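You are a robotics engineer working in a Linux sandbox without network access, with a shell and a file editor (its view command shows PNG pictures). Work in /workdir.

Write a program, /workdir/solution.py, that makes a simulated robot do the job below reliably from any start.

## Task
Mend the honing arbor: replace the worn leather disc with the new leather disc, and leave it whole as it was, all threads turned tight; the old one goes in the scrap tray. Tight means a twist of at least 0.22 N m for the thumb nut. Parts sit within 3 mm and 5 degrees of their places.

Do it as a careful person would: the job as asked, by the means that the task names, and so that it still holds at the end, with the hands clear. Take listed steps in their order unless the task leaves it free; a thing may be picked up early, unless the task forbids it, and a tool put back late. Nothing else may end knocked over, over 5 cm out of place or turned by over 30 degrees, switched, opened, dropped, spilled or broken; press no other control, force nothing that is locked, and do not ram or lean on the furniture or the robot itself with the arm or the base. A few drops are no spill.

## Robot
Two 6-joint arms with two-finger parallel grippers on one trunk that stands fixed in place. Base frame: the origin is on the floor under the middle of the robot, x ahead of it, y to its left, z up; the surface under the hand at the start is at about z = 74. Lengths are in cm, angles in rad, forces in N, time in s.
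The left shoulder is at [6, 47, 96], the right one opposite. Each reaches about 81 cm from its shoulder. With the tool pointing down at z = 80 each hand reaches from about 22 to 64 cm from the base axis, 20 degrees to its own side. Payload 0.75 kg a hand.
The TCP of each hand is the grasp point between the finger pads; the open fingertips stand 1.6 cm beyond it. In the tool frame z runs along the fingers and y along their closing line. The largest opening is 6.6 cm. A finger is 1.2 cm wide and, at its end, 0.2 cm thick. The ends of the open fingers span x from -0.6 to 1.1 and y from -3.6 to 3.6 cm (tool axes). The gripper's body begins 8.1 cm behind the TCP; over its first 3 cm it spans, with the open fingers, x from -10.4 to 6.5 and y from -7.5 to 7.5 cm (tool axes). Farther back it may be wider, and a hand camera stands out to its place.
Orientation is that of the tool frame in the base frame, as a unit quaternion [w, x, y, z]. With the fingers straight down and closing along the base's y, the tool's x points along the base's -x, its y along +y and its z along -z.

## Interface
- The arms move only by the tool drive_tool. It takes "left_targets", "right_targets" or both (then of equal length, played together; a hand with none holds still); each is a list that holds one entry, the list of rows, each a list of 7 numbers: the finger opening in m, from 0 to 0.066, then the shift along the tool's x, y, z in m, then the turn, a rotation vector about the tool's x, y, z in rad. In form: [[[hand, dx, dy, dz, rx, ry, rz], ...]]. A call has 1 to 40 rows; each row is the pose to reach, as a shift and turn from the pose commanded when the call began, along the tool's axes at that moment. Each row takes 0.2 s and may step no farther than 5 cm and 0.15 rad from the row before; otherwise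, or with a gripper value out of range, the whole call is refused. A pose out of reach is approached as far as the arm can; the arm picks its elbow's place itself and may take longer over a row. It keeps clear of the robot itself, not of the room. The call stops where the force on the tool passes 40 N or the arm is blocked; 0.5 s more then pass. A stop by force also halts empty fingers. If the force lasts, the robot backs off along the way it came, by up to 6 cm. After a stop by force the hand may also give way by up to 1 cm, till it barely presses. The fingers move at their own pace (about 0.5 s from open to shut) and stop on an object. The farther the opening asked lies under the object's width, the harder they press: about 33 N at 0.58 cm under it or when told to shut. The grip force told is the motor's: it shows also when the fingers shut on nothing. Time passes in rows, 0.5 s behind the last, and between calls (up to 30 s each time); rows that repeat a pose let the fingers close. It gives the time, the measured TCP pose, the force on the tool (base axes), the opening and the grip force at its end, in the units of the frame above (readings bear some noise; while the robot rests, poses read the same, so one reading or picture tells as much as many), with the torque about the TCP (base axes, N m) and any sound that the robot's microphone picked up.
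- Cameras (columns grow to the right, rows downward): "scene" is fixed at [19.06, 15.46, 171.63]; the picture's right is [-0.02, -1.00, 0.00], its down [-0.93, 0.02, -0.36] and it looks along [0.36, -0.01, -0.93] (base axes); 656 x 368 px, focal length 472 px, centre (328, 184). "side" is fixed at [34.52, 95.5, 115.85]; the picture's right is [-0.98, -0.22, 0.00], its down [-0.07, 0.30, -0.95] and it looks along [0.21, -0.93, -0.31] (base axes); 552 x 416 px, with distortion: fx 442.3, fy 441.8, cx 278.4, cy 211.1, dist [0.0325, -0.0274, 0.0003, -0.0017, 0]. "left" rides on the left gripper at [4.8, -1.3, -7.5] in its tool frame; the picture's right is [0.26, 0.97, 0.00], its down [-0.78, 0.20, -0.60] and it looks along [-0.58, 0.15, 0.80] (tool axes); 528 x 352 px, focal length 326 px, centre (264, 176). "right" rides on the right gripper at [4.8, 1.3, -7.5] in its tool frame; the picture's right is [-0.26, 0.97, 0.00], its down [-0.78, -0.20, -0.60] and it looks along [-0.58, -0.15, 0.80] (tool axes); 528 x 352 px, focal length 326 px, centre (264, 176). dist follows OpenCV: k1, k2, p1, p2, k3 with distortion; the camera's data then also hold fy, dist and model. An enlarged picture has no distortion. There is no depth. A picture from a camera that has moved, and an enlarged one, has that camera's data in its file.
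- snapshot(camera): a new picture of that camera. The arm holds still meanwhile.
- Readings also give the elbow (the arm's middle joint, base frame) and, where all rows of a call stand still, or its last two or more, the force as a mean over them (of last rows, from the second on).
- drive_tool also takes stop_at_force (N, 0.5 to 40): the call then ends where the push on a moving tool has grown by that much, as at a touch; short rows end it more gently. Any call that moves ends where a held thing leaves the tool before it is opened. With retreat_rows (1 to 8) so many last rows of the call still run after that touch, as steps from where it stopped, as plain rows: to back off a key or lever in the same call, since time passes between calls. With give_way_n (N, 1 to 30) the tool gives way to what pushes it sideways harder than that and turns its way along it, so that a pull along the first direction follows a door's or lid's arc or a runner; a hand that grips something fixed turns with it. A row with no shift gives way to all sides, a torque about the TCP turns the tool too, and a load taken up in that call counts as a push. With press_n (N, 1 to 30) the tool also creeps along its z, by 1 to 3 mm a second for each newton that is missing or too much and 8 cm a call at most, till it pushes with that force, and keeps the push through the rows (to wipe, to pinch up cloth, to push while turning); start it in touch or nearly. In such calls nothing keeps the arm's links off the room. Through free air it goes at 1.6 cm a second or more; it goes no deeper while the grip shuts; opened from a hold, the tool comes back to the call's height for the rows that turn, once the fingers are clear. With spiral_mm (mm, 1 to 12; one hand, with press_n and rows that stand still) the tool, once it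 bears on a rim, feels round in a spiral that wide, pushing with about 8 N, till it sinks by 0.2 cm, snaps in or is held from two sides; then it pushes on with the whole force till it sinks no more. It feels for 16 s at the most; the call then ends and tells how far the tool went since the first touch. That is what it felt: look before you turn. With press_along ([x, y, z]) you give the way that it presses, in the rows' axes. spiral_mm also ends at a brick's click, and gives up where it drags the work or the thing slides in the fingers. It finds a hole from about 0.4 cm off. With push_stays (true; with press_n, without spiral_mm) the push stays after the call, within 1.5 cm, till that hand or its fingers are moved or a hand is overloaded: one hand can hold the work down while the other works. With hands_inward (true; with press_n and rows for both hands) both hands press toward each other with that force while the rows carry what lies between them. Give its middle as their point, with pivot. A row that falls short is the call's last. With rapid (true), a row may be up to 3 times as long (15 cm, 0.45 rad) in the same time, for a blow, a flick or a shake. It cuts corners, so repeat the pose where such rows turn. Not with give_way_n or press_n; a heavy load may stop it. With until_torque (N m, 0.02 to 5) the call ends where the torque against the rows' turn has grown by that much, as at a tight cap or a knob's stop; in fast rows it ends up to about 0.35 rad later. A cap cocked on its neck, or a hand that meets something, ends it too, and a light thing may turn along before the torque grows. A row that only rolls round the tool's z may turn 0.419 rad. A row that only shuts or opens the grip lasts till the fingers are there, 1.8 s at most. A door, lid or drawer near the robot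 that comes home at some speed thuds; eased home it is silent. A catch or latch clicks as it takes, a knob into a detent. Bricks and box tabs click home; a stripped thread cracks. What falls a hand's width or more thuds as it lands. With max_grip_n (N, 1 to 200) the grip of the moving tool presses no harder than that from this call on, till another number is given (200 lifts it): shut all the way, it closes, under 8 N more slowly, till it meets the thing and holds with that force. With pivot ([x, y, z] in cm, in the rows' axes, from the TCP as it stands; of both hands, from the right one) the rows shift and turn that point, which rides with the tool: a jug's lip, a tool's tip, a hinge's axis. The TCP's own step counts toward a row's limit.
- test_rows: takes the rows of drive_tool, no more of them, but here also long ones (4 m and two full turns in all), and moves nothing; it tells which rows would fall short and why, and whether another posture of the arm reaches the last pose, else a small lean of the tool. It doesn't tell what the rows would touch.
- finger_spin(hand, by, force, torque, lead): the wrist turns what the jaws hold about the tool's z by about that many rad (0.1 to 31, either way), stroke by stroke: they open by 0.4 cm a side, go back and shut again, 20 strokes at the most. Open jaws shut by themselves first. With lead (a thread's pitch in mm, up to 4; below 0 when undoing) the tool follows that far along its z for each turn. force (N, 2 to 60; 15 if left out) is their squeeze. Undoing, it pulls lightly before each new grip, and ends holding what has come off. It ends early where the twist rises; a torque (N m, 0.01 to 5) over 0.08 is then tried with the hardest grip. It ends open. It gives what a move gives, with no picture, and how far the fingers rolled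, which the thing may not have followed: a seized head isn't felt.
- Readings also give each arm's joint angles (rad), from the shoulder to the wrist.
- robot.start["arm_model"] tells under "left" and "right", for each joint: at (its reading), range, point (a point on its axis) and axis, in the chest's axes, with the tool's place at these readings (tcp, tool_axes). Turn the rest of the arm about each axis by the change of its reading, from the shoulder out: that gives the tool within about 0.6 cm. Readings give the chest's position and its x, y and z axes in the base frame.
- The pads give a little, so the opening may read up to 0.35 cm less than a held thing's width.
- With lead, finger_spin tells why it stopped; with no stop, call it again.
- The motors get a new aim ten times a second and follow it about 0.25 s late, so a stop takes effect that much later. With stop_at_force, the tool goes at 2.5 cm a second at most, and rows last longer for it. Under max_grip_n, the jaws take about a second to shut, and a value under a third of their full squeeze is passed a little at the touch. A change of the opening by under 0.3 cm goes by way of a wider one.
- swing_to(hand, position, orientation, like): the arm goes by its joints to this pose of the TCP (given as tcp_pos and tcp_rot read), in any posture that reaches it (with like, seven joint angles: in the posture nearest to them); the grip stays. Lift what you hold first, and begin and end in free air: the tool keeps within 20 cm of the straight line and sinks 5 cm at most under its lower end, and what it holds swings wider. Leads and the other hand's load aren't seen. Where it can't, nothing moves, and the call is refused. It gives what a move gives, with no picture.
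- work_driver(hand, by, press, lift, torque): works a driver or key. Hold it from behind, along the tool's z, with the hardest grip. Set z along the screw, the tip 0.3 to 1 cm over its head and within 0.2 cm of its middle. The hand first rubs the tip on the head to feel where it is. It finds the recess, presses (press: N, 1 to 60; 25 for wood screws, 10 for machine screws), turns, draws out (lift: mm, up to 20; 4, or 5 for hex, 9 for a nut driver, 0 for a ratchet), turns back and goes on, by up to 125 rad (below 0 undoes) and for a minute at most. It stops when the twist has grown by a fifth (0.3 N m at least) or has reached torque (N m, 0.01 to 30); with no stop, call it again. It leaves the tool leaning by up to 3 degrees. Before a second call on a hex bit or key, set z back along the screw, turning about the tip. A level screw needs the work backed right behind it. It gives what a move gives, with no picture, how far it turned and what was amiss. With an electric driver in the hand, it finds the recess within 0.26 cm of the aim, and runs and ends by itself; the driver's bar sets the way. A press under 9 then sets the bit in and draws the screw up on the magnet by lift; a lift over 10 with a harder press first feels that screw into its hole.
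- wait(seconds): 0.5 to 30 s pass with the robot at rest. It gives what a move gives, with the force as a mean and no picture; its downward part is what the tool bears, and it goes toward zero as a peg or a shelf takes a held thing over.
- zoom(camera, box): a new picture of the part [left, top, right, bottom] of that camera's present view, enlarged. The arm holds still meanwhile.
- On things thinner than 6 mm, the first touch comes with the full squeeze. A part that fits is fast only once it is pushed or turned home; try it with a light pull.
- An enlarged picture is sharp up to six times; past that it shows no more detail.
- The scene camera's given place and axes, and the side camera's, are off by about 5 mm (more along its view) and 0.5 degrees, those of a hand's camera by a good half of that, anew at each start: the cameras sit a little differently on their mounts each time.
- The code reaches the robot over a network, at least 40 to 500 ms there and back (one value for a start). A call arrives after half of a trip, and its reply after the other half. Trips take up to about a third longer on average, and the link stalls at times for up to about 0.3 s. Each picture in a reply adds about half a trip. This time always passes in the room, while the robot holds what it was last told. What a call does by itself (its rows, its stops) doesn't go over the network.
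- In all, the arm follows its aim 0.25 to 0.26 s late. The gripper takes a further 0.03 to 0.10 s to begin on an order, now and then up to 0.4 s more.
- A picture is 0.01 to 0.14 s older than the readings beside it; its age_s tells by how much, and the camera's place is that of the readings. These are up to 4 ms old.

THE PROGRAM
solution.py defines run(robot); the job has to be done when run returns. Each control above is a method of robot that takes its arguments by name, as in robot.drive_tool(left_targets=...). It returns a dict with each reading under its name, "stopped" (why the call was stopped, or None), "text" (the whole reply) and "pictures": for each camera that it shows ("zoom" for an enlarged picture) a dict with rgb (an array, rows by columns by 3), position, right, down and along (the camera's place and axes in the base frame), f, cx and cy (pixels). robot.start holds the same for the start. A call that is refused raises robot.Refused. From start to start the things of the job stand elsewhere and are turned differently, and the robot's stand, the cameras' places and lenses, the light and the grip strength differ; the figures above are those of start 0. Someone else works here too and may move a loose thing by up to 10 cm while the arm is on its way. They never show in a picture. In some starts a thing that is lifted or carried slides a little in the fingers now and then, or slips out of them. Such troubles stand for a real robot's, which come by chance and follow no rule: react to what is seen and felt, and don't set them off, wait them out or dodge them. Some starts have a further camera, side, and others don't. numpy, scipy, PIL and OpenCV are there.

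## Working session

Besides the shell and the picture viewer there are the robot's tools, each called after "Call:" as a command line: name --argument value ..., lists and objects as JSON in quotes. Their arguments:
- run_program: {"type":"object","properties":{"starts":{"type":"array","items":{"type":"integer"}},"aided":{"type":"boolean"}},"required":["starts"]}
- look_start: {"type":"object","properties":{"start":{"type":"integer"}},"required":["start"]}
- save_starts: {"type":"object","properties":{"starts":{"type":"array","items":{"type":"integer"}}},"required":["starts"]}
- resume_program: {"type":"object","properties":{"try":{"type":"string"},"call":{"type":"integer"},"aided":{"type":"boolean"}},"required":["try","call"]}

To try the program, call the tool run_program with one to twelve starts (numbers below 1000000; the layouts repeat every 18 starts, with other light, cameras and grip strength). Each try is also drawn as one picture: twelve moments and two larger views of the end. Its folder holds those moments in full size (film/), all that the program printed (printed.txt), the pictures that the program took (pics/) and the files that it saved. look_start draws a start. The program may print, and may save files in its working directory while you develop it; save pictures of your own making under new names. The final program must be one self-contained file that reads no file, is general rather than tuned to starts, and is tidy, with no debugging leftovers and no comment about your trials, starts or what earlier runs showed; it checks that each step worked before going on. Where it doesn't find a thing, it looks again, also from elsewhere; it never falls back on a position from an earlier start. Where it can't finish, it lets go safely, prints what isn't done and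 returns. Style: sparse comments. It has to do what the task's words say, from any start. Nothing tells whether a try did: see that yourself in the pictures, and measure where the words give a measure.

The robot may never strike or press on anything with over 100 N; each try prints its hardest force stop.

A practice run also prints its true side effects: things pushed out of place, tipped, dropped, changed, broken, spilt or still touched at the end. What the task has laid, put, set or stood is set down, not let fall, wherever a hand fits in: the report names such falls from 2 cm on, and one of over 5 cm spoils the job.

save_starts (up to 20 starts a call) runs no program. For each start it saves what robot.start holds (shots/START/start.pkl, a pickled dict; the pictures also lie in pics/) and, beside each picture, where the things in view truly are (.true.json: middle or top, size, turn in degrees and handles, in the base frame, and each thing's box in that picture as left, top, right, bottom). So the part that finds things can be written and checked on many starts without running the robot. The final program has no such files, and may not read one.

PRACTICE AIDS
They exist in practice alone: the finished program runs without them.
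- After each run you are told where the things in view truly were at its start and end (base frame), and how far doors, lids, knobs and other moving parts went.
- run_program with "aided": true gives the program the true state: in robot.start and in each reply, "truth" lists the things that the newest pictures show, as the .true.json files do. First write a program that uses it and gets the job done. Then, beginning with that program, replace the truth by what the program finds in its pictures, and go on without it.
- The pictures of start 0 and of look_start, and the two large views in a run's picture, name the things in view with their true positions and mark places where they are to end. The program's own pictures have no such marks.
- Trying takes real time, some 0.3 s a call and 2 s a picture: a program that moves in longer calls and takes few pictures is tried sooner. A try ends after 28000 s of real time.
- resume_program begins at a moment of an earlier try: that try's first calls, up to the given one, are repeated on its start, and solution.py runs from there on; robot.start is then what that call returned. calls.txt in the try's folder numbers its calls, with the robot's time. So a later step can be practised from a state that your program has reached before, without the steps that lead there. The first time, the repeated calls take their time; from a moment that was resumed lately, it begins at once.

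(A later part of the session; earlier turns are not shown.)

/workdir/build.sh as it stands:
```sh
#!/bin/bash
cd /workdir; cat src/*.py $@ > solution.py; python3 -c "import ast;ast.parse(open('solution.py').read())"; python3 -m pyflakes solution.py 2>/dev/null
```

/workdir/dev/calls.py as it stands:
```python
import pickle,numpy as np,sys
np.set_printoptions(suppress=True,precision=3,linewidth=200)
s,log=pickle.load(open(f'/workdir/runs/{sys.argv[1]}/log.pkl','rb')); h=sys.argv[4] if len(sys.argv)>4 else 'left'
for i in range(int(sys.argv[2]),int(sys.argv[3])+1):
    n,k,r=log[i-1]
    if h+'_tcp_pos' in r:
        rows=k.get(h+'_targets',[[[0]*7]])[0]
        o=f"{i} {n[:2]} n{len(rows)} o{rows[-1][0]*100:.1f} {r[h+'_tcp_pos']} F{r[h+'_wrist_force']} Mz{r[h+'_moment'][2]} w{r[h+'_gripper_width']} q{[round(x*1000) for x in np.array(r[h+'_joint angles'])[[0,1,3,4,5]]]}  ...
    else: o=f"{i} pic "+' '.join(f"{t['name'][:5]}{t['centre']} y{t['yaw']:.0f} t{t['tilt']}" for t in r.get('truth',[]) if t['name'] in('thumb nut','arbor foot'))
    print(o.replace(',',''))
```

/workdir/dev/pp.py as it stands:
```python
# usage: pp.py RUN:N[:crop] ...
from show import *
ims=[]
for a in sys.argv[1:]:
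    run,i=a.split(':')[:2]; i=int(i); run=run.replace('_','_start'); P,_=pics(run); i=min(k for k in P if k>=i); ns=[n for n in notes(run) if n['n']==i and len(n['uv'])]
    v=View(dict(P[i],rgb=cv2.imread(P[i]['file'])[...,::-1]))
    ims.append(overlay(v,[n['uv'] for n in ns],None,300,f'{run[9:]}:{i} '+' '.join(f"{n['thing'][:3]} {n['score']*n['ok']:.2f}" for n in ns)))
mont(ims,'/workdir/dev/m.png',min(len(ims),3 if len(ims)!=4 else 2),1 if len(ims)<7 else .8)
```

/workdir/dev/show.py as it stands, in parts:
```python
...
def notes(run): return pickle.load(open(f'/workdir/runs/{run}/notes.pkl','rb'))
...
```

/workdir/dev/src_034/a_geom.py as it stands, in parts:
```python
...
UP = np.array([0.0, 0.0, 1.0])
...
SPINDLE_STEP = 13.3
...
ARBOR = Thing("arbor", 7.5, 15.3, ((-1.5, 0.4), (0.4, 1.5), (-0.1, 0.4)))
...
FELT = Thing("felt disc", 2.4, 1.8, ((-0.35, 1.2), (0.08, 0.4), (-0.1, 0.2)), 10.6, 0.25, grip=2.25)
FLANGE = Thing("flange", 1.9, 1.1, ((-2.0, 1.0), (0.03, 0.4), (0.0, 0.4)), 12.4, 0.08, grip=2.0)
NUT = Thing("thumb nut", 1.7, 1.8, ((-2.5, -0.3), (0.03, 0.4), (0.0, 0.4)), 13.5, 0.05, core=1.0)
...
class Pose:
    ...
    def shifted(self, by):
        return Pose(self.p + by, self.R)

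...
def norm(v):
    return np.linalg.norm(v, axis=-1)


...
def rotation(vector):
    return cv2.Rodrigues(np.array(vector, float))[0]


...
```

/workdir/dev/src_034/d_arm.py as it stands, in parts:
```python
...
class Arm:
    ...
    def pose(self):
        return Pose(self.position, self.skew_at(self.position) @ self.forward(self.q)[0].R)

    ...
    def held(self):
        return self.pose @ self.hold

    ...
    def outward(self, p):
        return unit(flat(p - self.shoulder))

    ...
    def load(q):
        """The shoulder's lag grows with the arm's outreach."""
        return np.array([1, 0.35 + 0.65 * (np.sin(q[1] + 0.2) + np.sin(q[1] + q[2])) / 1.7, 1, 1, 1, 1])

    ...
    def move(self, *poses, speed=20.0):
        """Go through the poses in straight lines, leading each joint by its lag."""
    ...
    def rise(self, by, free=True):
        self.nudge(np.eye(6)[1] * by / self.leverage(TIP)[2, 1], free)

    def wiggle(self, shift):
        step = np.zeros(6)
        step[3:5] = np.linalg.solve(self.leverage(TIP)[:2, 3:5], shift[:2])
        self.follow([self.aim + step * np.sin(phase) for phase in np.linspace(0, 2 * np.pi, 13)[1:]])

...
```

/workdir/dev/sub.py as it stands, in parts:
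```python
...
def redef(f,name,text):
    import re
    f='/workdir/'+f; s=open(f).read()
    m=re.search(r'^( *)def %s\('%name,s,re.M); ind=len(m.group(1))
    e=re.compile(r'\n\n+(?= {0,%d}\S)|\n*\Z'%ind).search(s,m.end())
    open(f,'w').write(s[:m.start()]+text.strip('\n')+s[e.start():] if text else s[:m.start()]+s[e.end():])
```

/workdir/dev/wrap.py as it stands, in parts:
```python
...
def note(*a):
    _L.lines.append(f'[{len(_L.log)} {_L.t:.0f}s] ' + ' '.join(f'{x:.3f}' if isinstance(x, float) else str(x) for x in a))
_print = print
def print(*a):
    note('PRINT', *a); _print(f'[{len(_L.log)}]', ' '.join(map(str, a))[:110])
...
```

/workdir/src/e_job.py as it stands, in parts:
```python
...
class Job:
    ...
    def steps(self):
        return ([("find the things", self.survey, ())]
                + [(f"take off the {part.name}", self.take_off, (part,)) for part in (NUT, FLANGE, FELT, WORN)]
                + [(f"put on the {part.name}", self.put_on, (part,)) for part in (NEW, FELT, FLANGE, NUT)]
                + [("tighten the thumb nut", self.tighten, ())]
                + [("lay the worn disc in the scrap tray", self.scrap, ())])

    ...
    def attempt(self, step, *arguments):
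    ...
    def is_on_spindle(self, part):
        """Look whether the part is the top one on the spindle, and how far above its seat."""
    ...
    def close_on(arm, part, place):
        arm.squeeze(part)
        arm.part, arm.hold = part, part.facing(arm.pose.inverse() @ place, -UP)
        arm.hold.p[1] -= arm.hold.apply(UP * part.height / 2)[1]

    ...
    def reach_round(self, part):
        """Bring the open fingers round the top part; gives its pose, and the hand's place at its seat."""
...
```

```bash
cd /workdir; ./nt 039_start5621 140 195 'nudge|withdraw|search.*None|trim' 150 | sed 's/ | true//' | head -90; echo; ./nt 039_start5722 133 146 'nudge|withdraw|trim|move' 150 | sed 's/ | true//' | head -20; cd dev; python3 calls.py 039_start5621 148 186 | cut -c1-80; python3 pp.py 039_5621:165 039_5621:168 039_5621:186 039_5722:136 039_5722:139 039_5722:142
```

```text
[140 304s] move l [42.4 9.4 93.5] err [-0.2 0.01 -0.03] lean 0 q [-0.06 1.45 0.19]
[141 304s] loc felt [42.08 9.42 91.21] tilt [1.3 0.9] s 1.00
[141 304s] loc arbor [47.38 15.81 73.97] tilt [0.3 -0.8] s 0.99
[141 304s] == thread_on
[142 308s] move l [47.2 15.7 91.8] err [-0.02 0.03 -0.09] lean 2 q [-0.09 1.37 0.05]
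[149 318s] loc felt [47.21 15.76 89.58] tilt [-0.3 0.3] s 1.00
[150 321s] dip [-0.15 0.06 -0.99] aim [0.1 -0.07 14.9 ] hold [0.14 -0.05 2.24]
[151 323s] move l [47.1 15.8 88.4] err [0.11 -0.09 1.11] lean 1 q [-0.09 1.33 0.06]
[152 326s] wiggle [47.1 15.78 87.3 ]
[153 328s] move l [47.2 15.7 88.4] err [0.01 0. 1.1 ] lean 1 q [-0.08 1.31 0.06]
[154 332s] wiggle [47.14 15.77 87.29]
[155 334s] move l [47.3 15.7 88.4] err [0. 0.01 1.1 ] lean 1 q [-0.08 1.3 0.06]
[156 337s] wiggle [47.16 15.75 87.27]
[157 339s] move l [47.3 15.7 88.4] err [0. 0.01 1.09] lean 1 q [-0.08 1.28 0.06]
[158 342s] wiggle [47.18 15.74 87.27]
[159 344s] move l [47.3 15.7 88.4] err [-0.01 0. 1.1 ] lean 2 q [-0.08 1.27 0.06]
[160 347s] wiggle [47.17 15.72 87.28]
[161 349s] move l [47.2 15.7 88.4] err [0.01 0. 1.1 ] lean 3 q [-0.08 1.25 0.07]
[162 352s] wiggle [47.18 15.7 87.29]
[162 352s] seat 2.608
[163 354s] grip 6.600 6.580
[164 357s] move l [42.4 9.3 93.5] err [-0.04 -0.1 0.15] lean 0 q [-0.06 1.45 0.19]
[165 357s] loc arbor [47.44 15.79 73.97] tilt [0.3 -0.7] s 0.76
[165 357s] loc arbor [47.44 15.78 73.97] tilt [0.1 -1. ] s 0.92
[165 357s] loc arbor [47.43 15.79 73.97] tilt [0.1 -0.8] s 0.74
[165 357s] on_spindle felt True 2.700
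[165 357s] PRINT Trouble: the felt is not in its place
[165 357s] == put_on felt
[166 360s] move l [42.5 9.3 93.5] err [-0.01 -0.06 0.19] lean 0 q [-0.06 1.45 0.18]
[167 360s] loc arbor [47.43 15.8 73.97] tilt [0.3 -0.7] s 0.75
[167 360s] loc arbor [47.44 15.8 73.97] tilt [0.1 -1. ] s 0.91
[167 360s] loc arbor [47.43 15.8 73.97] tilt [0.2 -0.7] s 0.73
[167 360s] on_spindle felt True 2.700
[168 363s] move l [46.7 16.1 92.8] err [0.05 -0.08 -0.1 ] lean 0 q [-0.07 1.39 0.04]
[169 363s] loc arbor [46.97 15.94 74.03] tilt [0.5 -0.5] s 0.97
[170 366s] move l [47.3 15.7 89.6] err [-0.04 -0.07 0. ] lean 0 q [-0.07 1.32 0.05]
[171 368s] grip 3.500 4.540
[172 369s] move l [47.2 15.6 88.4] err [0.07 -0.04 1.16] lean 1 q [-0.07 1.3 0.05]
[173 373s] wiggle [47.17 15.73 87.29]
[174 374s] move l [47.3 15.6 88.4] err [0.02 0. 1.16] lean 1 q [-0.06 1.29 0.05]
[175 378s] wiggle [47.25 15.72 87.26]
[176 380s] move l [47.4 15.6 88.4] err [0. 0. 1.14] lean 2 q [-0.05 1.28 0.05]
[177 383s] wiggle [47.27 15.71 87.27]
[178 385s] move l [47.4 15.6 88.4] err [-0.01 0.01 1.13] lean 2 q [-0.05 1.26 0.05]
[179 388s] wiggle [47.28 15.7 87.27]
[180 390s] move l [47.4 15.6 88.4] err [-0.01 0.01 1.14] lean 3 q [-0.06 1.25 0.06]
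[181 393s] wiggle [47.26 15.69 87.29]
[182 395s] move l [47.4 15.6 88.4] err [0. 0.01 1.15] lean 3 q [-0.06 1.24 0.06]
[183 398s] wiggle [47.21 15.68 87.21]
[183 398s] seat 2.582
[184 400s] grip 6.600 6.600
[185 403s] move l [42.5 9.3 93.5] err [0.1 0.03 -0.01] lean 0 q [-0.06 1.45 0.18]
[186 403s] loc arbor [47.49 15.74 73.97] tilt [0.1 -0.7] s 0.96
[186 403s] loc arbor [47.5 15.76 73.97] tilt [0.2 -0.7] s 0.67
[186 403s] loc arbor [47.49 15.76 73.97] tilt [0.3 -0.7] s 0.64
[186 403s] on_spindle felt True 0.000
[186 403s] == put_on flange
[186 403s] == pick_up left flange
[186 403s] grasps 63 l(0.00 0.0)0.1 l(0.00 -0.5)0.5
[187 407s] move l [30.4 17.3 80.9] err [0.16 -0.2 -0.01] lean 1 q [-0.07 0.77 0.07]
[188 407s] recognise flange [31.83 15.47 73.96] tilt [0.3 0.9] s 1.00
[189 411s] move l [32. 15.3 76. ] err [-0.13 -0.06 0.03] lean 0 q [-0.09 0.72 0.11]
[190 411s] loc flange [32.01 15.49 73.98] tilt [0.6 0.7] s 0.95
[191 413s] grip 2.500 3.570
[192 415s] move l [31.9 15.2 79. ] err [0. -0.06 -0.01] lean 0 q [-0.08 0.8 0.09]
[193 415s] loc flange [31.8 15.25 76.98] tilt [0.5 0.4] s 1.00
[194 419s] move l [42.6 9.3 93.5] err [0.02 -0.02 -0.2 ] lean 0 q [-0.07 1.45 0.19]
[195 419s] loc flange [42.44 9.39 91.26] tilt [0.4 0.1] s 1.00
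[195 419s] loc arbor [47.39 15.78 73.97] tilt [0.5 -0.9] s 0.94
[195 419s] == thread_on

[133 315s] grip 6.600 6.620
[135 318s] loc arbor [44.38 7.48 74.23] tilt [-0.1 -0.6] s 0.94
[135 318s] loc arbor [44.35 7.5 74.23] tilt [-1. -0.4] s 0.53
[135 318s] loc arbor [44.4 7.49 74.23] tilt [0.1 -0.6] s 0.83
[135 318s] on_spindle new True 0.000
[135 318s] == put_on felt
[135 318s] == pick_up left felt
[135 318s] grasps 68 l(0.02 0.0)0.5 l(0.02 0.5)0.8
[137 324s] recognise felt [42.41 23.14 74.2 ] tilt [-0. -1.1] s 1.00
[139 328s] loc felt None
[139 328s] PRINT Trouble: the felt is not between the fingers
[139 328s] == put_on felt
[139 328s] == pick_up left felt
[139 328s] grasps 69 l(0.02 0.0)0.4 l(0.02 0.5)0.6
[141 331s] recognise felt None
[142 331s] search felt None
[143 331s] search felt [47. -20.52 76.38] tilt [-1.5 -52.7] s 0.88
[143 331s] grasps 77 r(-0.56 -1.0)17.2 r(-0.70 -1.0)17.3
[146 347s] recognise felt None
148 dr n4 o3.5 [47.3 15.68 91.84] F[2.9 -2.7 0.6] Mz0.0 w4.57 q[682 604 1154 -91
149 pic 
150 dr n7 o3.5 [47.13 15.77 90.23] F[-2.6 2.3 -2.2] Mz-0.03 w4.57 q[682 635 1154
151 dr n7 o3.5 [47.24 15.68 89.53] F[-1.7 0.7 12.3] Mz0.05 w4.57 q[682 635 1176 
152 dr n12 o3.5 [47.24 15.69 89.54] F[0.3 0.4 6.5] Mz0.02 w4.57 q[681 635 1176 -
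153 dr n5 o3.5 [47.25 15.69 89.53] F[-5.0 4.0 11.1] Mz0.03 w4.57 q[681 628 1190 
154 dr n12 o3.5 [47.26 15.71 89.53] F[-5.6 3.9 10.5] Mz0.02 w4.57 q[677 625 1194
155 dr n5 o3.5 [47.26 15.72 89.53] F[-4.8 3.0 12.3] Mz0.04 w4.57 q[677 618 1206 
156 dr n12 o3.5 [47.27 15.71 89.52] F[-5.3 3.6 11.8] Mz-0.02 w4.57 q[677 618 120
157 dr n5 o3.5 [47.27 15.72 89.52] F[-3.7 2.5 13.3] Mz-0.01 w4.57 q[677 613 1216
158 dr n12 o3.5 [47.27 15.7 89.52] F[-6.7 4.6 11.9] Mz0.0 w4.57 q[679 613 1218 -
159 dr n5 o3.5 [47.26 15.7 89.53] F[-8.0 4.8 10.4] Mz-0.01 w4.57 q[679 607 1227 
160 dr n12 o3.5 [47.24 15.7 89.53] F[-3.5 2.6 8.3] Mz0.01 w4.57 q[679 604 1232 -
161 dr n5 o3.5 [47.25 15.7 89.53] F[-7.7 4.9 9.6] Mz0.01 w4.57 q[679 597 1246 -8
162 dr n12 o3.5 [47.23 15.7 89.54] F[-2.9 2.5 3.5] Mz-0.02 w4.54 q[679 595 1248 
163 dr n2 o6.6 [47.33 15.57 89.5] F[-0.3 0.7 0.6] Mz-0.01 w6.58 q[679 595 1248 -
164 dr n11 o6.6 [42.4 9.24 93.62] F[-1.6 0.5 -0.5] Mz0.07 w6.58 q[827 627 1052 -
165 pic 
166 dr n6 o6.6 [42.45 9.21 93.66] F[-2.2 1.8 -0.9] Mz0.05 w6.58 q[827 627 1052 -
167 pic 
168 dr n9 o6.6 [46.71 16.06 92.68] F[1.6 -0.6 0.4] Mz-0.02 w6.58 q[675 578 1169 
169 pic 
170 dr n8 o6.6 [47.26 15.6 89.58] F[1.3 -1.2 -0.3] Mz0.01 w6.58 q[675 632 1183 -
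171 dr n2 o3.5 [47.25 15.65 89.6] F[-1.0 1.7 -0.1] Mz-0.06 w4.54 q[674 630 1183 
172 dr n5 o3.5 [47.32 15.61 89.56] F[0.7 0.8 12.8] Mz0.02 w4.54 q[674 623 1196 -
173 dr n12 o3.5 [47.33 15.63 89.57] F[-4.2 1.9 6.4] Mz0.07 w4.54 q[672 623 1196 
174 dr n5 o3.5 [47.35 15.63 89.56] F[-10.4 7.4 8.1] Mz0.01 w4.54 q[672 620 1204 
175 dr n12 o3.5 [47.41 15.64 89.54] F[-3.9 3.2 13.2] Mz0.03 w4.54 q[668 620 1204
176 dr n5 o3.5 [47.41 15.64 89.54] F[-4.5 3.2 14.0] Mz-0.02 w4.54 q[668 614 1213
177 dr n12 o3.5 [47.41 15.64 89.55] F[-7.6 5.9 10.5] Mz-0.01 w4.54 q[668 613 121
178 dr n5 o3.5 [47.4 15.65 89.54] F[-3.7 3.1 14.3] Mz0.01 w4.54 q[667 607 1225 -
179 dr n12 o3.5 [47.4 15.64 89.55] F[-8.8 6.6 10.7] Mz-0.01 w4.54 q[670 604 1230
180 dr n5 o3.5 [47.39 15.65 89.55] F[-7.3 5.2 11.7] Mz-0.01 w4.54 q[668 600 1239
181 dr n12 o3.5 [47.37 15.64 89.57] F[-4.8 4.2 10.0] Mz-0.03 w4.54 q[670 599 124
182 dr n5 o3.5 [47.37 15.65 89.56] F[-7.0 4.4 10.1] Mz-0.03 w4.54 q[670 593 1250
183 dr n12 o3.5 [47.31 15.65 89.49] F[-5.5 5.8 3.6] Mz0.0 w4.54 q[668 593 1253 -
184 dr n2 o6.6 [47.46 15.32 89.43] F[-1.6 0.4 1.0] Mz0.04 w6.6 q[672 595 1253 -5
185 dr n11 o6.6 [42.61 9.29 93.46] F[0.4 -1.0 0.4] Mz0.01 w6.6 q[824 634 1047 -6
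186 pic 
```

View /workdir/dev/m.png

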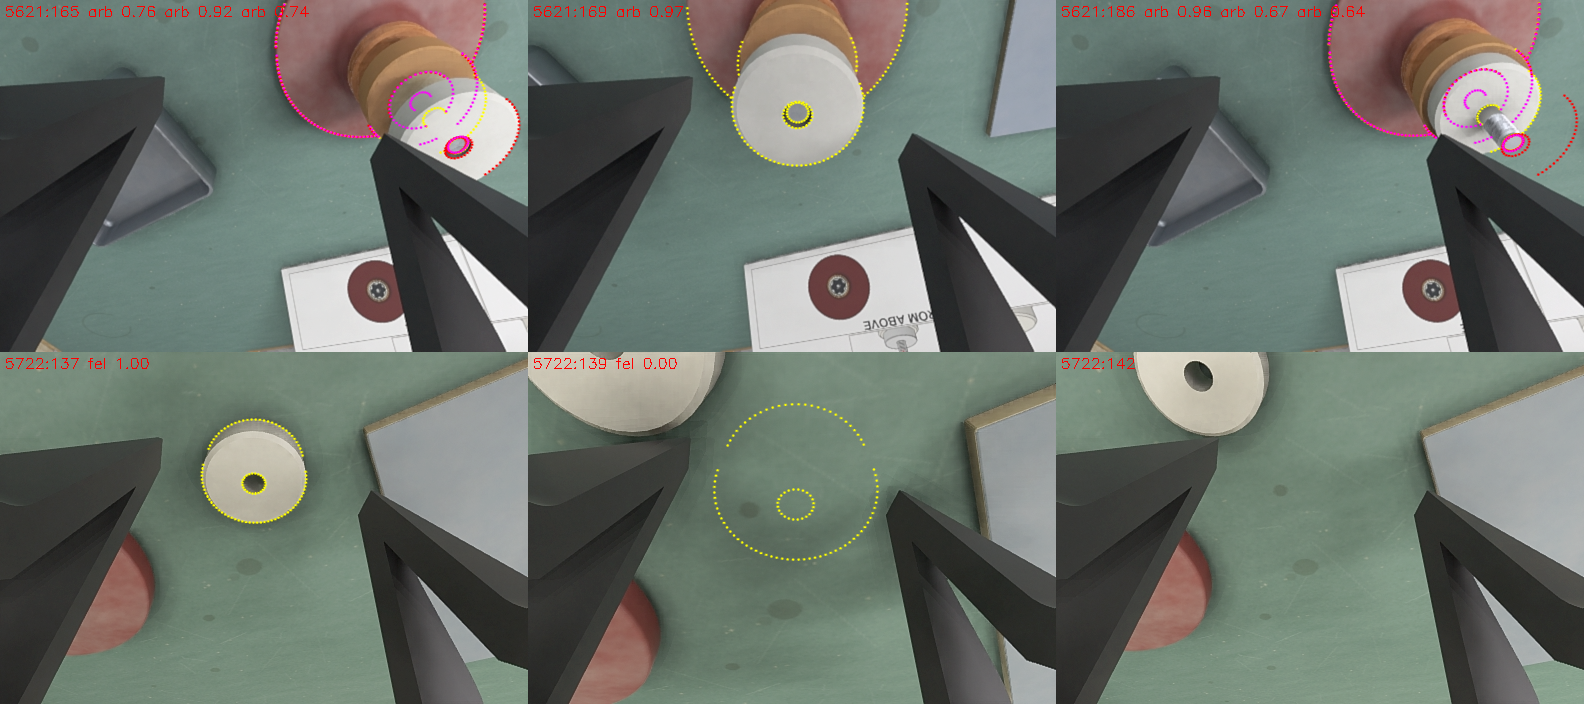

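```bash
cd /workdir/dev; cat > t74.py <<'E'
import pickle,glob,sys,re,numpy as np
np.set_printoptions(suppress=True,precision=2,linewidth=200)
for run in sorted(sum((glob.glob(f'/workdir/runs/{a}*') for a in sys.argv[1:]),[])):
    try: L=open(run+'/notes.txt').read().split('\n')
    except: continue
    s,log=pickle.load(open(run+'/log.pkl','rb')); prev=0
    for i,l in enumerate(L):
        if '] wiggle' in l:
            n=int(l[1:].split()[0])
            if n-prev>4:
                R=[log[k-1][2] for k in (n-2,n-1,n,n+1)]
                P=np.array([r['left_tcp_pos'] for r in R]); o=P[0]-[6,47,0]; o[2]=0; o/=np.linalg.norm(o); M=np.array([o,np.cross([0,0,1],o),[0,0,1]])
                print(run[14:],n,R[0]['left_gripper_width'],'move',M@(P[1]-P[0]),'F',np.round(M@R[1]['left_wrist_force']),'wig',M@(P[2]-P[1]),'next',M@(P[3]-P[2]))
            prev=n
E
python3 t74.py 024 030 034 037 038 039
```

```text
024_start211 183 3.7 move [ 0.04  0.02 -0.25] F [-2.  1.  4.] wig [ 0.   -0.01  0.02] next [ 0.03  0.03 -0.82]
024_start212 186 3.58 move [ 0.12  0.02 -0.93] F [-3. -1.  3.] wig [-0.05 -0.02 -0.35] next [0.02 0.   0.  ]
024_start221 146 4.54 move [ 0.14 -0.03 -0.84] F [-2.  0. 10.] wig [-0.05  0.09 -0.22] next [-0.02 -0.05 -1.04]
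024_start221 173 3.59 move [ 0.1   0.02 -1.01] F [-3. -0.  4.] wig [-0.01  0.04 -0.27] next [ 0.03 -0.04 -0.54]
024_start234 117 5.33 move [ 0.04 -0.01 -0.42] F [-4. -1.  9.] wig [-0.04 -0.01 -0.07] next [ 0.   0.  -0.2]
024_start234 150 4.68 move [ 0.09 -0.01 -0.83] F [-2. -1.  4.] wig [-0.08 -0.01 -0.18] next [ 0.02  0.02 -1.01]
024_start242 124 5.34 move [ 0.1  -0.04 -0.9 ] F [-9. -0. 11.] wig [-0.01  0.   -0.05] next [-0.01 -0.02 -0.84]
024_start246 144 4.55 move [ 0.16  0.01 -0.76] F [-2. -1.  9.] wig [-0.02  0.05  0.02] next [ 0.03  0.   -0.02]
030_start1017 160 5.31 move [-0.02 -0.01 -0.87] F [2. 0. 7.] wig [ 0.02  0.01 -0.24] next [ 0.   -0.03 -0.72]
030_start1017 244 4.72 move [ 0.08  0.   -0.28] F [3. 1. 2.] wig [-0.06 -0.03 -0.02] next [ 0.08  0.02 -0.71]
030_start1019 153 5.46 move [-0.   -0.01 -0.64] F [1. 0. 9.] wig [ 0.23 -0.01 -0.01] next [ 0.06 -0.04 -0.5 ]
030_start1019 195 3.54 move [ 0.07 -0.03 -0.34] F [-1.  0.  1.] wig [-0.03  0.04  0.  ] next [-0.05 -0.02 -0.57]
030_start213 146 4.55 move [ 0.1  -0.01 -0.9 ] F [ 4. -0. 11.] wig [-0.09  0.06  0.03] next [ 0.04  0.   -0.01]
030_start323 157 4.54 move [ 0.05 -0.01 -0.66] F [ 5. -1. 12.] wig [-0.02  0.01 -0.72] next [ 0.01 -0.04 -0.53]
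030_start335 139 5.44 move [ 0.   -0.02 -1.03] F [-15.  -1.  -1.] wig [0.14 0.07 0.05] next [ 0.08  0.01 -0.08]
030_start357 188 4.54 move [ 0.05  0.04 -0.63] F [-1. -0. 12.] wig [-0.    0.02 -0.43] next [-0.02 -0.02 -0.87]
030_start357 217 3.58 move [ 0.07  0.03 -0.35] F [ 1. -0.  1.] wig [-0.    0.02 -0.57] next [-0.05 -0.02 -0.19]
034_start1017 168 4.56 move [ 0.07  0.03 -0.57] F [-2.  0.  1.] wig [-0.06 -0.05 -0.24] next [ 0.06 -0.03 -0.52]
034_start335 138 5.47 move [ 0.03  0.01 -0.48] F [-7. -1.  6.] wig [-0.04  0.   -0.09] next [-0.01 -0.02 -0.72]
034_start335 199 3.59 move [ 0.07  0.04 -0.92] F [ 2.  1. 10.] wig [-0.01 -0.06  0.02] next [ 0.03  0.01 -0.04]
034_start357 276 3.59 move [ 0.05  0.03 -0.98] F [ 3.  0. 10.] wig [-0.02  0.05 -0.03] next [ 0.07  0.01 -0.83]
034_start371 197 3.56 move [ 0.12  0.01 -1.11] F [ 3. -0.  3.] wig [-0.1  -0.02 -0.28] next [ 0.04  0.02 -0.4 ]
037_start2022 139 4.62 move [ 0.08 -0.03 -1.14] F [-3.  0. -0.] wig [-0.04  0.01 -0.03] next [ 0.01 -0.01 -0.69]
037_start2023 176 4.57 move [ 0.    0.03 -0.82] F [-2.  0. 12.] wig [-0.04 -0.01 -0.62] next [-0.02 -0.01 -0.67]
037_start2024 133 4.57 move [ 0.04 -0.02 -0.89] F [-3.  0.  0.] wig [ 0.02  0.02 -0.17] next [ 0.   0.  -0.7]
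037_start2027 151 4.54 move [ 0.1   0.04 -0.43] F [3. 1. 2.] wig [-0.09 -0.   -0.12] next [ 0.    0.04 -0.68]
037_start2028 153 4.51 move [ 0.1  -0.02 -0.81] F [-3. -1.  3.] wig [ 0.    0.04 -0.11] next [-0.02 -0.05 -1.04]
037_start2029 187 4.68 move [ 0.09  0.07 -1.08] F [ 3. -0.  1.] wig [-0.08 -0.03 -0.08] next [ 0.03  0.01 -0.71]
037_start2029 211 3.71 move [ 0.06  0.   -0.97] F [-4. -0.  6.] wig [-0.02 -0.04 -0.31] next [ 0.03  0.03 -0.4 ]
037_start2030 183 3.66 move [ 0.05  0.   -0.92] F [-5.  1. -1.] wig [ 0.   -0.02 -0.26] next [ 0.02 -0.02 -0.46]
037_start2031 168 3.6 move [ 0.02  0.05 -0.69] F [-4. -0.  9.] wig [ 0.11 -0.   -0.07] next [-0.    0.02 -0.76]
037_start2033 207 4.54 move [ 0.01 -0.04 -0.97] F [-7.  1.  4.] wig [ 0.    0.   -0.15] next [-0.01  0.01 -0.88]
038_start3033 143 5.32 move [ 0.02  0.01 -1.06] F [-4.  0.  6.] wig [ 0.04 -0.01 -0.08] next [-0.04  0.02 -0.95]
038_start3134 160 3.64 move [ 0.13  0.04 -1.2 ] F [-0. -1. 10.] wig [-0.01 -0.08 -0.12] next [ 0.01  0.06 -0.63]
038_start3235 153 4.67 move [ 0.05  0.01 -0.47] F [-8. -1.  0.] wig [-0.02 -0.01 -0.01] next [-0.03 -0.   -1.24]
038_start3235 181 3.7 move [ 0.08  0.   -0.74] F [-7. -0.  4.] wig [-0.03 -0.05 -0.14] next [-0.    0.03 -0.64]
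038_start3437 203 3.56 move [ 0.05 -0.04 -0.85] F [-2. -0.  3.] wig [ 0.07  0.05 -0.21] next [ 0.03 -0.01 -0.61]
038_start3841 132 5.3 move [ 0.1  -0.   -1.03] F [ 0. -1.  4.] wig [-0.01  0.04 -0.1 ] next [-0.03  0.   -0.74]
038_start4144 140 4.6 move [ 0.09  0.   -0.98] F [-4. -0.  5.] wig [-0.08 -0.   -0.23] next [ 0.01  0.01 -0.76]
039_start5116 167 3.69 move [ 0.01 -0.02 -0.85] F [-5.  1.  8.] wig [ 0.01 -0.02 -0.09] next [ 0.06  0.02 -0.76]
039_start5318 119 5.34 move [ 0.1   0.03 -1.02] F [1. 0. 2.] wig [-0.07 -0.04 -0.14] next [-0.01  0.01 -0.67]
039_start5318 146 4.58 move [ 0.01  0.02 -0.54] F [-3. -0. 11.] wig [ 0.05 -0.01 -0.23] next [-0.03  0.04 -0.75]
039_start5520 143 4.55 move [ 0.03  0.02 -0.86] F [ 2. -0. 12.] wig [-0.03 -0.04 -0.17] next [ 0.04  0.   -0.88]
039_start5621 152 4.57 move [ 0.14 -0.01 -0.7 ] F [-2. -0. 12.] wig [-0.01  0.01  0.01] next [ 0.01  0.01 -0.01]
039_start5621 173 4.54 move [ 0.08  0.01 -0.04] F [ 0.  1. 13.] wig [-0.    0.02  0.01] next [ 0.02  0.01 -0.01]
039_start5621 203 3.57 move [ 0.13 -0.02 -0.6 ] F [-10.  -0.   9.] wig [-0.09  0.04 -0.19] next [ 0.07 -0.01 -0.63]
039_start5722 203 3.57 move [ 0.1   0.   -0.99] F [2. 0. 2.] wig [-0.06 -0.03 -0.29] next [ 0.04  0.04 -0.49]
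039_start5823 136 5.29 move [ 0.02 -0.04 -0.54] F [-3.  0.  0.] wig [ 0.01 -0.01 -0.14] next [-0.08 -0.04 -0.88]
039_start5823 197 3.6 move [ 0.06 -0.02 -1.22] F [5. 1. 2.] wig [-0.03 -0.   -0.1 ] next [ 0.04  0.04 -0.43]
039_start5924 127 5.47 move [ 0.05  0.01 -0.9 ] F [-2.  2.  8.] wig [ 0.09  0.   -0.07] next [ 0.04 -0.01 -0.77]
039_start5924 153 4.66 move [ 0.03 -0.03 -0.89] F [-6.  0.  8.] wig [-0.01  0.   -0.21] next [ 0.02 -0.02 -0.76]
```

```bash
cd /workdir/dev; cat > z2.py <<'E'

def _trial(self):
    arm = self.arm
    self.is_on_spindle(FELT)
    self.close_on(arm, FELT, self.reach_round(FELT)[0])
    step = self.places[ARBOR].p[2] + SPINDLE_STEP
    centre = arm.pose.shifted(UP * (step - arm.held.p[2]))
    out = arm.outward(centre.p)
    res = {'A': [], 'B': [], 'C': []}
    for i in range(18):
        kind = 'ABC'[i % 3]
        bias = 0.17 * rotation(UP * [0, 1.57, 0.5, 3.14, -0.5, -1.57][i // 3]) @ out
        arm.move(centre.shifted(UP * 0.7), speed=3)
        arm.move(centre.shifted(UP * 0.5 + bias), speed=3)
        for turn in range(7):
            arm.move(arm.pose.shifted(UP * (step - 1.2 - arm.held.p[2])), speed=3)
            if arm.held.p[2] < step - 0.5:
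                break
            way = rotation(UP * 2.4 * (turn // 2)) @ -out
            if kind == 'A':
                arm.wiggle(0.6 * rotation(UP * 1.2 * turn)[:, 0])
            elif kind == 'B':
                if turn % 2:
                    arm.move(arm.pose.shifted(0.5 * UP + 0.15 * way), speed=3)
                else:
                    arm.wiggle(0.6 * way)
            else:
                way = rotation(UP * 1.2 * turn) @ -out
                if turn:
                    arm.move(arm.pose.shifted(0.4 * UP), speed=3)
                    arm.rise(step - 0.4 - arm.held.p[2], free=False)
                arm.wiggle(0.6 * way)
        res[kind].append(turn)
        note('TRIAL', kind, turn)
    _print(res)
def _steps(self):
    return [("find", self.survey, ()), ("n", self.take_off, (NUT,)), ("f", self.take_off, (FLANGE,)), ("t", partial(_trial, self), ())]
Job.steps = _steps
def _mend(self):
    for _, step, a in self.steps():
        if not self.attempt(step, *a): break
Job.mend = _mend
E
cd ..; ./build.sh dev/wrap.py dev/z2.py; true
```

```text
(no output)
```

Call:
run_program --starts '[5116,5217,5015,5419,5924,3033]' --aided true

```text
start 5116: the program ran to its end; ended at 273 s after 147 calls; force stops 0; side effects: hone felt is still touched; picture: runs/040_start5116/film.png
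truly, at the start (base frame, cm): arbor foot middle [45.6, 12.1, 81.5], turned -76.0 degrees; reeded disc middle [45.6, 12.1, 80.1], turned -76.0 degrees; brass spacer middle [45.6, 12.1, 81.8], turned -76.0 degrees; leather disc middle [57.5, 28.8, 75.9], turned 151.0 degrees; felt disc middle [45.6, 12.1, 85.5], turned -76.0 degrees; flange middle [45.6, 12.1, 86.9], turned -76.0 degrees; thumb nut middle [45.6, 12.1, 88.4], turned -76.0 degrees; worn leather disc middle [45.6, 12.1, 83.6], turned -76.0 degrees; scrap tray top [54.7, -8.6, 74.4], turned -89.0 degrees; scrap tray middle [54.7, -8.6, 75.7], turned -89.0 degrees
truly, at the end (base frame, cm): arbor foot middle [45.6, 12.1, 81.5], turned -76.0 degrees; reeded disc middle [45.6, 12.1, 80.1], turned -75.0 degrees; brass spacer middle [45.6, 12.1, 81.8], turned -76.0 degrees; leather disc middle [57.5, 28.8, 75.9], turned 151.0 degrees; felt disc middle [45.6, 12.1, 87.0], turned -86.0 degrees; flange middle [30.7, 25.9, 74.5], turned -76.0 degrees; thumb nut middle [36.5, 30.5, 74.9], turned 97.0 degrees; worn leather disc middle [45.6, 12.1, 83.6], turned -76.0 degrees; scrap tray top [54.7, -8.6, 74.4], turned -89.0 degrees; scrap tray middle [54.7, -8.6, 75.7], turned -89.0 degrees; disc board middle [59.9, 36.7, 74.4], turned -114.0 degrees; arbor leaflet middle [85.7, 14.3, 87.3], turned -91.0 degrees
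[64] Trouble: the left arm stopped in row 9 (left hand): the held thing left the tool; the commanded pose is now th
{'A': [3, 0, 0, 0, 0, 0], 'B': [0, 0, 0, 0, 0, 0], 'C': [0, 0, 0, 0, 0, 0]}
real 542 cpu 9 sim 272.6

start 5217: the program ran to its end; ended at 316 s after 155 calls; force stops 0; side effects: hone felt is still touched; picture: runs/040_start5217/film.png
truly, at the start (base frame, cm): arbor foot middle [49.7, 11.8, 81.5], turned -79.0 degrees; reeded disc middle [49.7, 11.8, 80.1], turned -79.0 degrees; brass spacer middle [49.7, 11.8, 81.8], turned -79.0 degrees; leather disc middle [48.2, 32.0, 75.7], turned -101.0 degrees; felt disc middle [49.7, 11.8, 85.5], turned -79.0 degrees; flange middle [49.7, 11.8, 86.9], turned -79.0 degrees; thumb nut middle [49.7, 11.8, 88.4], turned -79.0 degrees; worn leather disc middle [49.7, 11.8, 83.6], turned -79.0 degrees; scrap tray top [54.6, -8.2, 74.4], turned -96.0 degrees; scrap tray middle [54.6, -8.2, 75.7], turned -96.0 degrees
truly, at the end (base frame, cm): arbor foot middle [49.7, 11.8, 81.5], turned -79.0 degrees; reeded disc middle [49.7, 11.8, 80.1], turned -79.0 degrees; brass spacer middle [49.7, 11.8, 81.8], turned -79.0 degrees; leather disc middle [48.2, 32.0, 75.7], turned -101.0 degrees; felt disc middle [49.7, 11.8, 86.9], turned -81.0 degrees; flange middle [32.0, 24.4, 74.5], turned -82.0 degrees; thumb nut middle [38.1, 28.9, 74.9], turned 95.0 degrees; worn leather disc middle [49.7, 11.8, 83.6], turned -79.0 degrees; scrap tray top [54.6, -8.2, 74.4], turned -96.0 degrees; scrap tray middle [54.6, -8.2, 75.7], turned -96.0 degrees; disc board middle [58.6, 43.4, 74.4], turned -86.0 degrees; arbor leaflet middle [86.5, 16.4, 87.3], turned -88.0 degrees
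[57] Trouble: the left arm stopped in row 9 (left hand): the held thing left the tool; the commanded pose is now th
{'A': [0, 1, 0, 0, 0, 0], 'B': [0, 2, 0, 0, 0, 0], 'C': [0, 0, 0, 0, 0, 0]}
real 566 cpu 12 sim 315.7

start 5015: the program ran to its end; ended at 357 s after 150 calls; force stops 0; side effects: hone felt is still touched; picture: runs/040_start5015/film.png
truly, at the start (base frame, cm): arbor foot middle [57.1, 18.8, 81.5], turned -53.0 degrees; reeded disc middle [57.1, 18.8, 80.1], turned -53.0 degrees; brass spacer middle [57.1, 18.8, 81.8], turned -53.0 degrees; leather disc middle [42.2, 48.6, 75.9], turned 64.0 degrees; felt disc middle [57.1, 18.8, 85.5], turned -53.0 degrees; flange middle [57.1, 18.8, 86.9], turned -53.0 degrees; thumb nut middle [57.1, 18.8, 88.4], turned -53.0 degrees; worn leather disc middle [57.1, 18.8, 83.6], turned -53.0 degrees; scrap tray top [49.2, -2.5, 74.4], turned -92.0 degrees; disc board middle [51.4, 46.6, 74.4], turned -90.0 degrees; scrap tray middle [49.2, -2.5, 75.7], turned -92.0 degrees
truly, at the end (base frame, cm): arbor foot middle [57.1, 18.9, 81.5], turned -53.0 degrees; reeded disc middle [57.1, 18.9, 80.1], turned -53.0 degrees; brass spacer middle [57.1, 18.9, 81.8], turned -53.0 degrees; leather disc middle [42.2, 48.6, 75.9], turned 64.0 degrees; felt disc middle [57.1, 18.9, 87.0], turned -51.0 degrees; flange middle [38.1, 18.4, 74.5], turned -65.0 degrees; thumb nut middle [33.6, 24.5, 74.9], turned 95.0 degrees; worn leather disc middle [57.1, 18.9, 83.6], turned -52.0 degrees; scrap tray top [49.2, -2.5, 74.4], turned -92.0 degrees; scrap tray middle [49.2, -2.5, 75.7], turned -92.0 degrees; arbor leaflet middle [81.1, 30.6, 87.3], turned -96.0 degrees; disc board middle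 [51.4, 46.6, 74.4], turned -90.0 degrees
{'A': [1, 1, 0, 0, 0, 1], 'B': [2, 3, 0, 0, 0, 0], 'C': [0, 0, 0, 0, 0, 1]}
real 672 cpu 11 sim 356.6

start 5419: the program ran to its end; ended at 299 s after 145 calls; force stops 0; side effects: hone felt is still touched; picture: runs/040_start5419/film.png
truly, at the start (base frame, cm): arbor foot middle [43.4, 12.3, 81.5], turned -61.0 degrees; reeded disc middle [43.4, 12.3, 80.1], turned -61.0 degrees; brass spacer middle [43.4, 12.3, 81.8], turned -61.0 degrees; leather disc middle [54.0, 40.4, 75.9], turned -35.0 degrees; felt disc middle [43.4, 12.3, 85.5], turned -61.0 degrees; flange middle [43.4, 12.3, 86.9], turned -61.0 degrees; thumb nut middle [43.4, 12.3, 88.4], turned -61.0 degrees; worn leather disc middle [43.4, 12.3, 83.6], turned -61.0 degrees; scrap tray top [49.9, -13.3, 74.4], turned -95.0 degrees; scrap tray middle [49.9, -13.3, 75.7], turned -95.0 degrees; disc board middle [53.3, 38.4, 74.4], turned -87.0 degrees
truly, at the end (base frame, cm): arbor foot middle [43.4, 12.2, 81.5], turned -61.0 degrees; reeded disc middle [43.4, 12.2, 80.1], turned -61.0 degrees; brass spacer middle [43.4, 12.3, 81.8], turned -61.0 degrees; leather disc middle [54.0, 40.4, 75.9], turned -35.0 degrees; felt disc middle [43.5, 12.3, 87.1], turned -60.0 degrees; flange middle [28.7, 25.3, 74.5], turned -60.0 degrees; thumb nut middle [34.9, 30.0, 74.9], turned 99.0 degrees; worn leather disc middle [43.4, 12.3, 83.6], turned -61.0 degrees; scrap tray middle [49.9, -13.3, 75.7], turned -95.0 degrees; disc board middle [53.3, 38.4, 74.4], turned -87.0 degrees; arbor leaflet middle [81.7, 6.5, 87.3], turned -85.0 degrees
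{'A': [1, 1, 0, 0, 0, 0], 'B': [2, 0, 0, 0, 0, 2], 'C': [0, 0, 0, 0, 0, 1]}
real 604 cpu 11 sim 299.1

start 5924: the program ran to its end; ended at 305 s after 150 calls; force stops 0; side effects: hone felt is still touched; picture: runs/040_start5924/film.png
truly, at the start (base frame, cm): arbor foot middle [44.7, 21.6, 81.5], turned -89.0 degrees; reeded disc middle [44.7, 21.6, 80.1], turned -89.0 degrees; brass spacer middle [44.7, 21.6, 81.8], turned -89.0 degrees; leather disc middle [59.1, 15.9, 75.0], turned 6.0 degrees; felt disc middle [44.7, 21.6, 85.5], turned -89.0 degrees; flange middle [44.7, 21.6, 86.9], turned -89.0 degrees; thumb nut middle [44.7, 21.6, 88.4], turned -89.0 degrees; worn leather disc middle [44.7, 21.6, 83.6], turned -89.0 degrees; scrap tray top [55.1, -3.4, 74.4], turned -121.0 degrees; scrap tray middle [55.1, -3.4, 75.7], turned -121.0 degrees
truly, at the end (base frame, cm): arbor foot middle [44.6, 21.6, 81.5], turned -89.0 degrees; reeded disc middle [44.6, 21.6, 80.1], turned -89.0 degrees; brass spacer middle [44.6, 21.6, 81.8], turned -89.0 degrees; leather disc middle [59.1, 15.9, 75.0], turned 6.0 degrees; felt disc middle [44.6, 21.6, 87.0], turned -88.0 degrees; flange middle [27.9, 21.9, 74.5], turned -105.0 degrees; thumb nut middle [39.4, 36.6, 74.9], turned 75.0 degrees; worn leather disc middle [44.5, 21.6, 83.6], turned -89.0 degrees; scrap tray top [55.1, -3.4, 74.4], turned -121.0 degrees; disc board middle [59.9, 42.0, 74.4], turned -84.0 degrees; scrap tray middle [55.1, -3.4, 75.7], turned -121.0 degrees; arbor leaflet middle [84.7, 16.4, 87.3], turned -94.0 degrees
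{'A': [6, 0, 0, 0, 0, 0], 'B': [1, 0, 0, 0, 0, 0], 'C': [0, 0, 0, 0, 1, 0]}
real 591 cpu 10 sim 304.5

start 3033: the program ran to its end; ended at 485 s after 233 calls; force stops 0; side effects: hone felt is still touched; picture: runs/040_start3033/film.png
truly, at the start (base frame, cm): arbor foot middle [47.4, 4.5, 81.5], turned -60.0 degrees; reeded disc middle [47.4, 4.5, 80.1], turned -60.0 degrees; brass spacer middle [47.4, 4.5, 81.8], turned -60.0 degrees; leather disc middle [47.5, 35.6, 75.9], turned 117.0 degrees; felt disc middle [47.4, 4.5, 85.5], turned -60.0 degrees; flange middle [47.4, 4.5, 86.9], turned -60.0 degrees; thumb nut middle [47.4, 4.5, 88.4], turned -60.0 degrees; worn leather disc middle [47.4, 4.5, 83.6], turned -60.0 degrees; scrap tray top [54.4, -18.7, 74.4], turned -83.0 degrees; scrap tray middle [54.4, -18.7, 75.7], turned -83.0 degrees
truly, at the end (base frame, cm): arbor foot middle [47.4, 4.5, 81.5], turned -60.0 degrees; reeded disc middle [47.4, 4.5, 80.1], turned -60.0 degrees; brass spacer middle [47.4, 4.5, 81.8], turned -60.0 degrees; leather disc middle [47.5, 35.6, 75.9], turned 117.0 degrees; felt disc middle [47.4, 4.5, 87.1], turned -64.0 degrees; flange middle [32.3, 16.9, 74.5], turned -70.0 degrees; thumb nut middle [39.7, 19.2, 74.9], turned 108.0 degrees; worn leather disc middle [47.4, 4.5, 83.6], turned -61.0 degrees; scrap tray top [54.4, -18.7, 74.4], turned -83.0 degrees; scrap tray middle [54.4, -18.7, 75.7], turned -83.0 degrees; disc board middle [56.5, 31.0, 74.4], turned -90.0 degrees; arbor leaflet middle [85.5, 18.0, 87.3], turned -84.0 degrees
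[141] Trouble: the left arm stopped in row 6 (left hand): the held thing left the tool; the commanded pose is now th
{'A': [0, 1, 1, 0, 0, 1], 'B': [1, 1, 1, 0, 0, 1], 'C': [1, 1, 0, 0, 2, 1]}
real 895 cpu 12 sim 485.2
```

```bash
cd /workdir/dev; cat > e65.py <<'E'
from sub import *
redef('src/e_job.py','slide_down','''
    def slide_down(self, seat):
        """Lower the held part to that height. Where it catches on the step under the thread, wiggle or shift it."""
        arm, step = self.arm, self.places[ARBOR].p[2] + SPINDLE_STEP
        for turn in range(8):
            arm.move(arm.pose.shifted(UP * (step - 1.2 - arm.held.p[2])), speed=3)
            if arm.held.p[2] < step - 0.5:
                break
            way = rotation(UP * 2.4 * (turn // 2)) @ -arm.outward(arm.position)
            if turn % 2:
                arm.move(arm.pose.shifted(0.5 * UP + 0.15 * way), speed=3)
            else:
                arm.wiggle(0.6 * way)
        if seat + 0.3 < arm.held.p[2] < step - 0.5:
            arm.move(arm.pose.shifted(UP * (seat - 0.3 - arm.held.p[2])), speed=3)
''')
E
python3 e65.py; cd ..; ./build.sh dev/wrap.py; ./nt 039_start5722 142 175 'nudge|withdraw|trim|grip ' 150 | sed 's/ | true//' | head -40; cd dev; python3 pp.py 039_5722:143 039_5722:146
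```

```text
[142 331s] search felt None
[143 331s] search felt [47. -20.52 76.38] tilt [-1.5 -52.7] s 0.88
[143 331s] grasps 77 r(-0.56 -1.0)17.2 r(-0.70 -1.0)17.3
[144 340s] move l [29.9 39.6 103. ] err [0.15 0.11 0.31] lean 1 q [0.05 1.45 -0.06]
[145 347s] move r [46.9 -22.7 83.1] err [0.02 0.01 -0.02] lean 32 q [0.75 0.82 1.42]
[146 347s] recognise felt None
[147 354s] move r [29.9 -39.6 103. ] err [0.08 -0.01 0.12] lean 0 q [-0. 1.46 -0.01]
[148 357s] move l [25.1 30.9 103. ] err [0.08 0.05 0.1 ] lean 1 q [0.05 1.44 -0.05]
[149 357s] search felt [36.06 20.62 74.05] tilt [0. 0.] s 0.92
[149 357s] grasps 70 l(0.02 0.5)1.3 l(0.32 0.5)1.8
[150 362s] move l [33.8 21.1 81.3] err [0.15 -0.09 0.23] lean 1 q [0.06 0.77 0.46]
[151 362s] recognise felt [36.66 20.87 74.25] tilt [-0.3 -1.3] s 0.99
[152 366s] move l [36.9 20.8 76.5] err [0.02 0.1 0.02] lean 1 q [0.07 0.69 0.42]
[153 366s] loc felt [36.74 20.76 74.2 ] tilt [-0.7 -1. ] s 0.99
[155 371s] move l [36.9 20.8 79.6] err [0.22 -0.12 0.04] lean 1 q [0.06 0.77 0.42]
[156 371s] loc felt [36.94 20.84 77.27] tilt [-0.8 -1.1] s 1.00
[157 376s] move l [38.8 1.6 93.7] err [0.07 0.02 -0.19] lean 0 q [0.05 1.59 0.12]
[158 376s] loc felt [38.75 1.79 91.26] tilt [-0.4 -1.4] s 1.00
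[158 376s] loc arbor [44.4 7.49 74.23] tilt [-0.2 -0.7] s 0.90
[158 376s] == thread_on
[159 381s] move l [44.6 7.2 92. ] err [0.04 0.07 -0.12] lean 1 q [0.07 1.49 -0.04]
[167 394s] loc felt [44.51 7.22 89.45] tilt [-0.1 0.4] s 1.00
[169 400s] dip [0.14 -0.13 0.08] aim [0.08 -0.09 14.9 ] hold [0.17 0.01 2.27]
```

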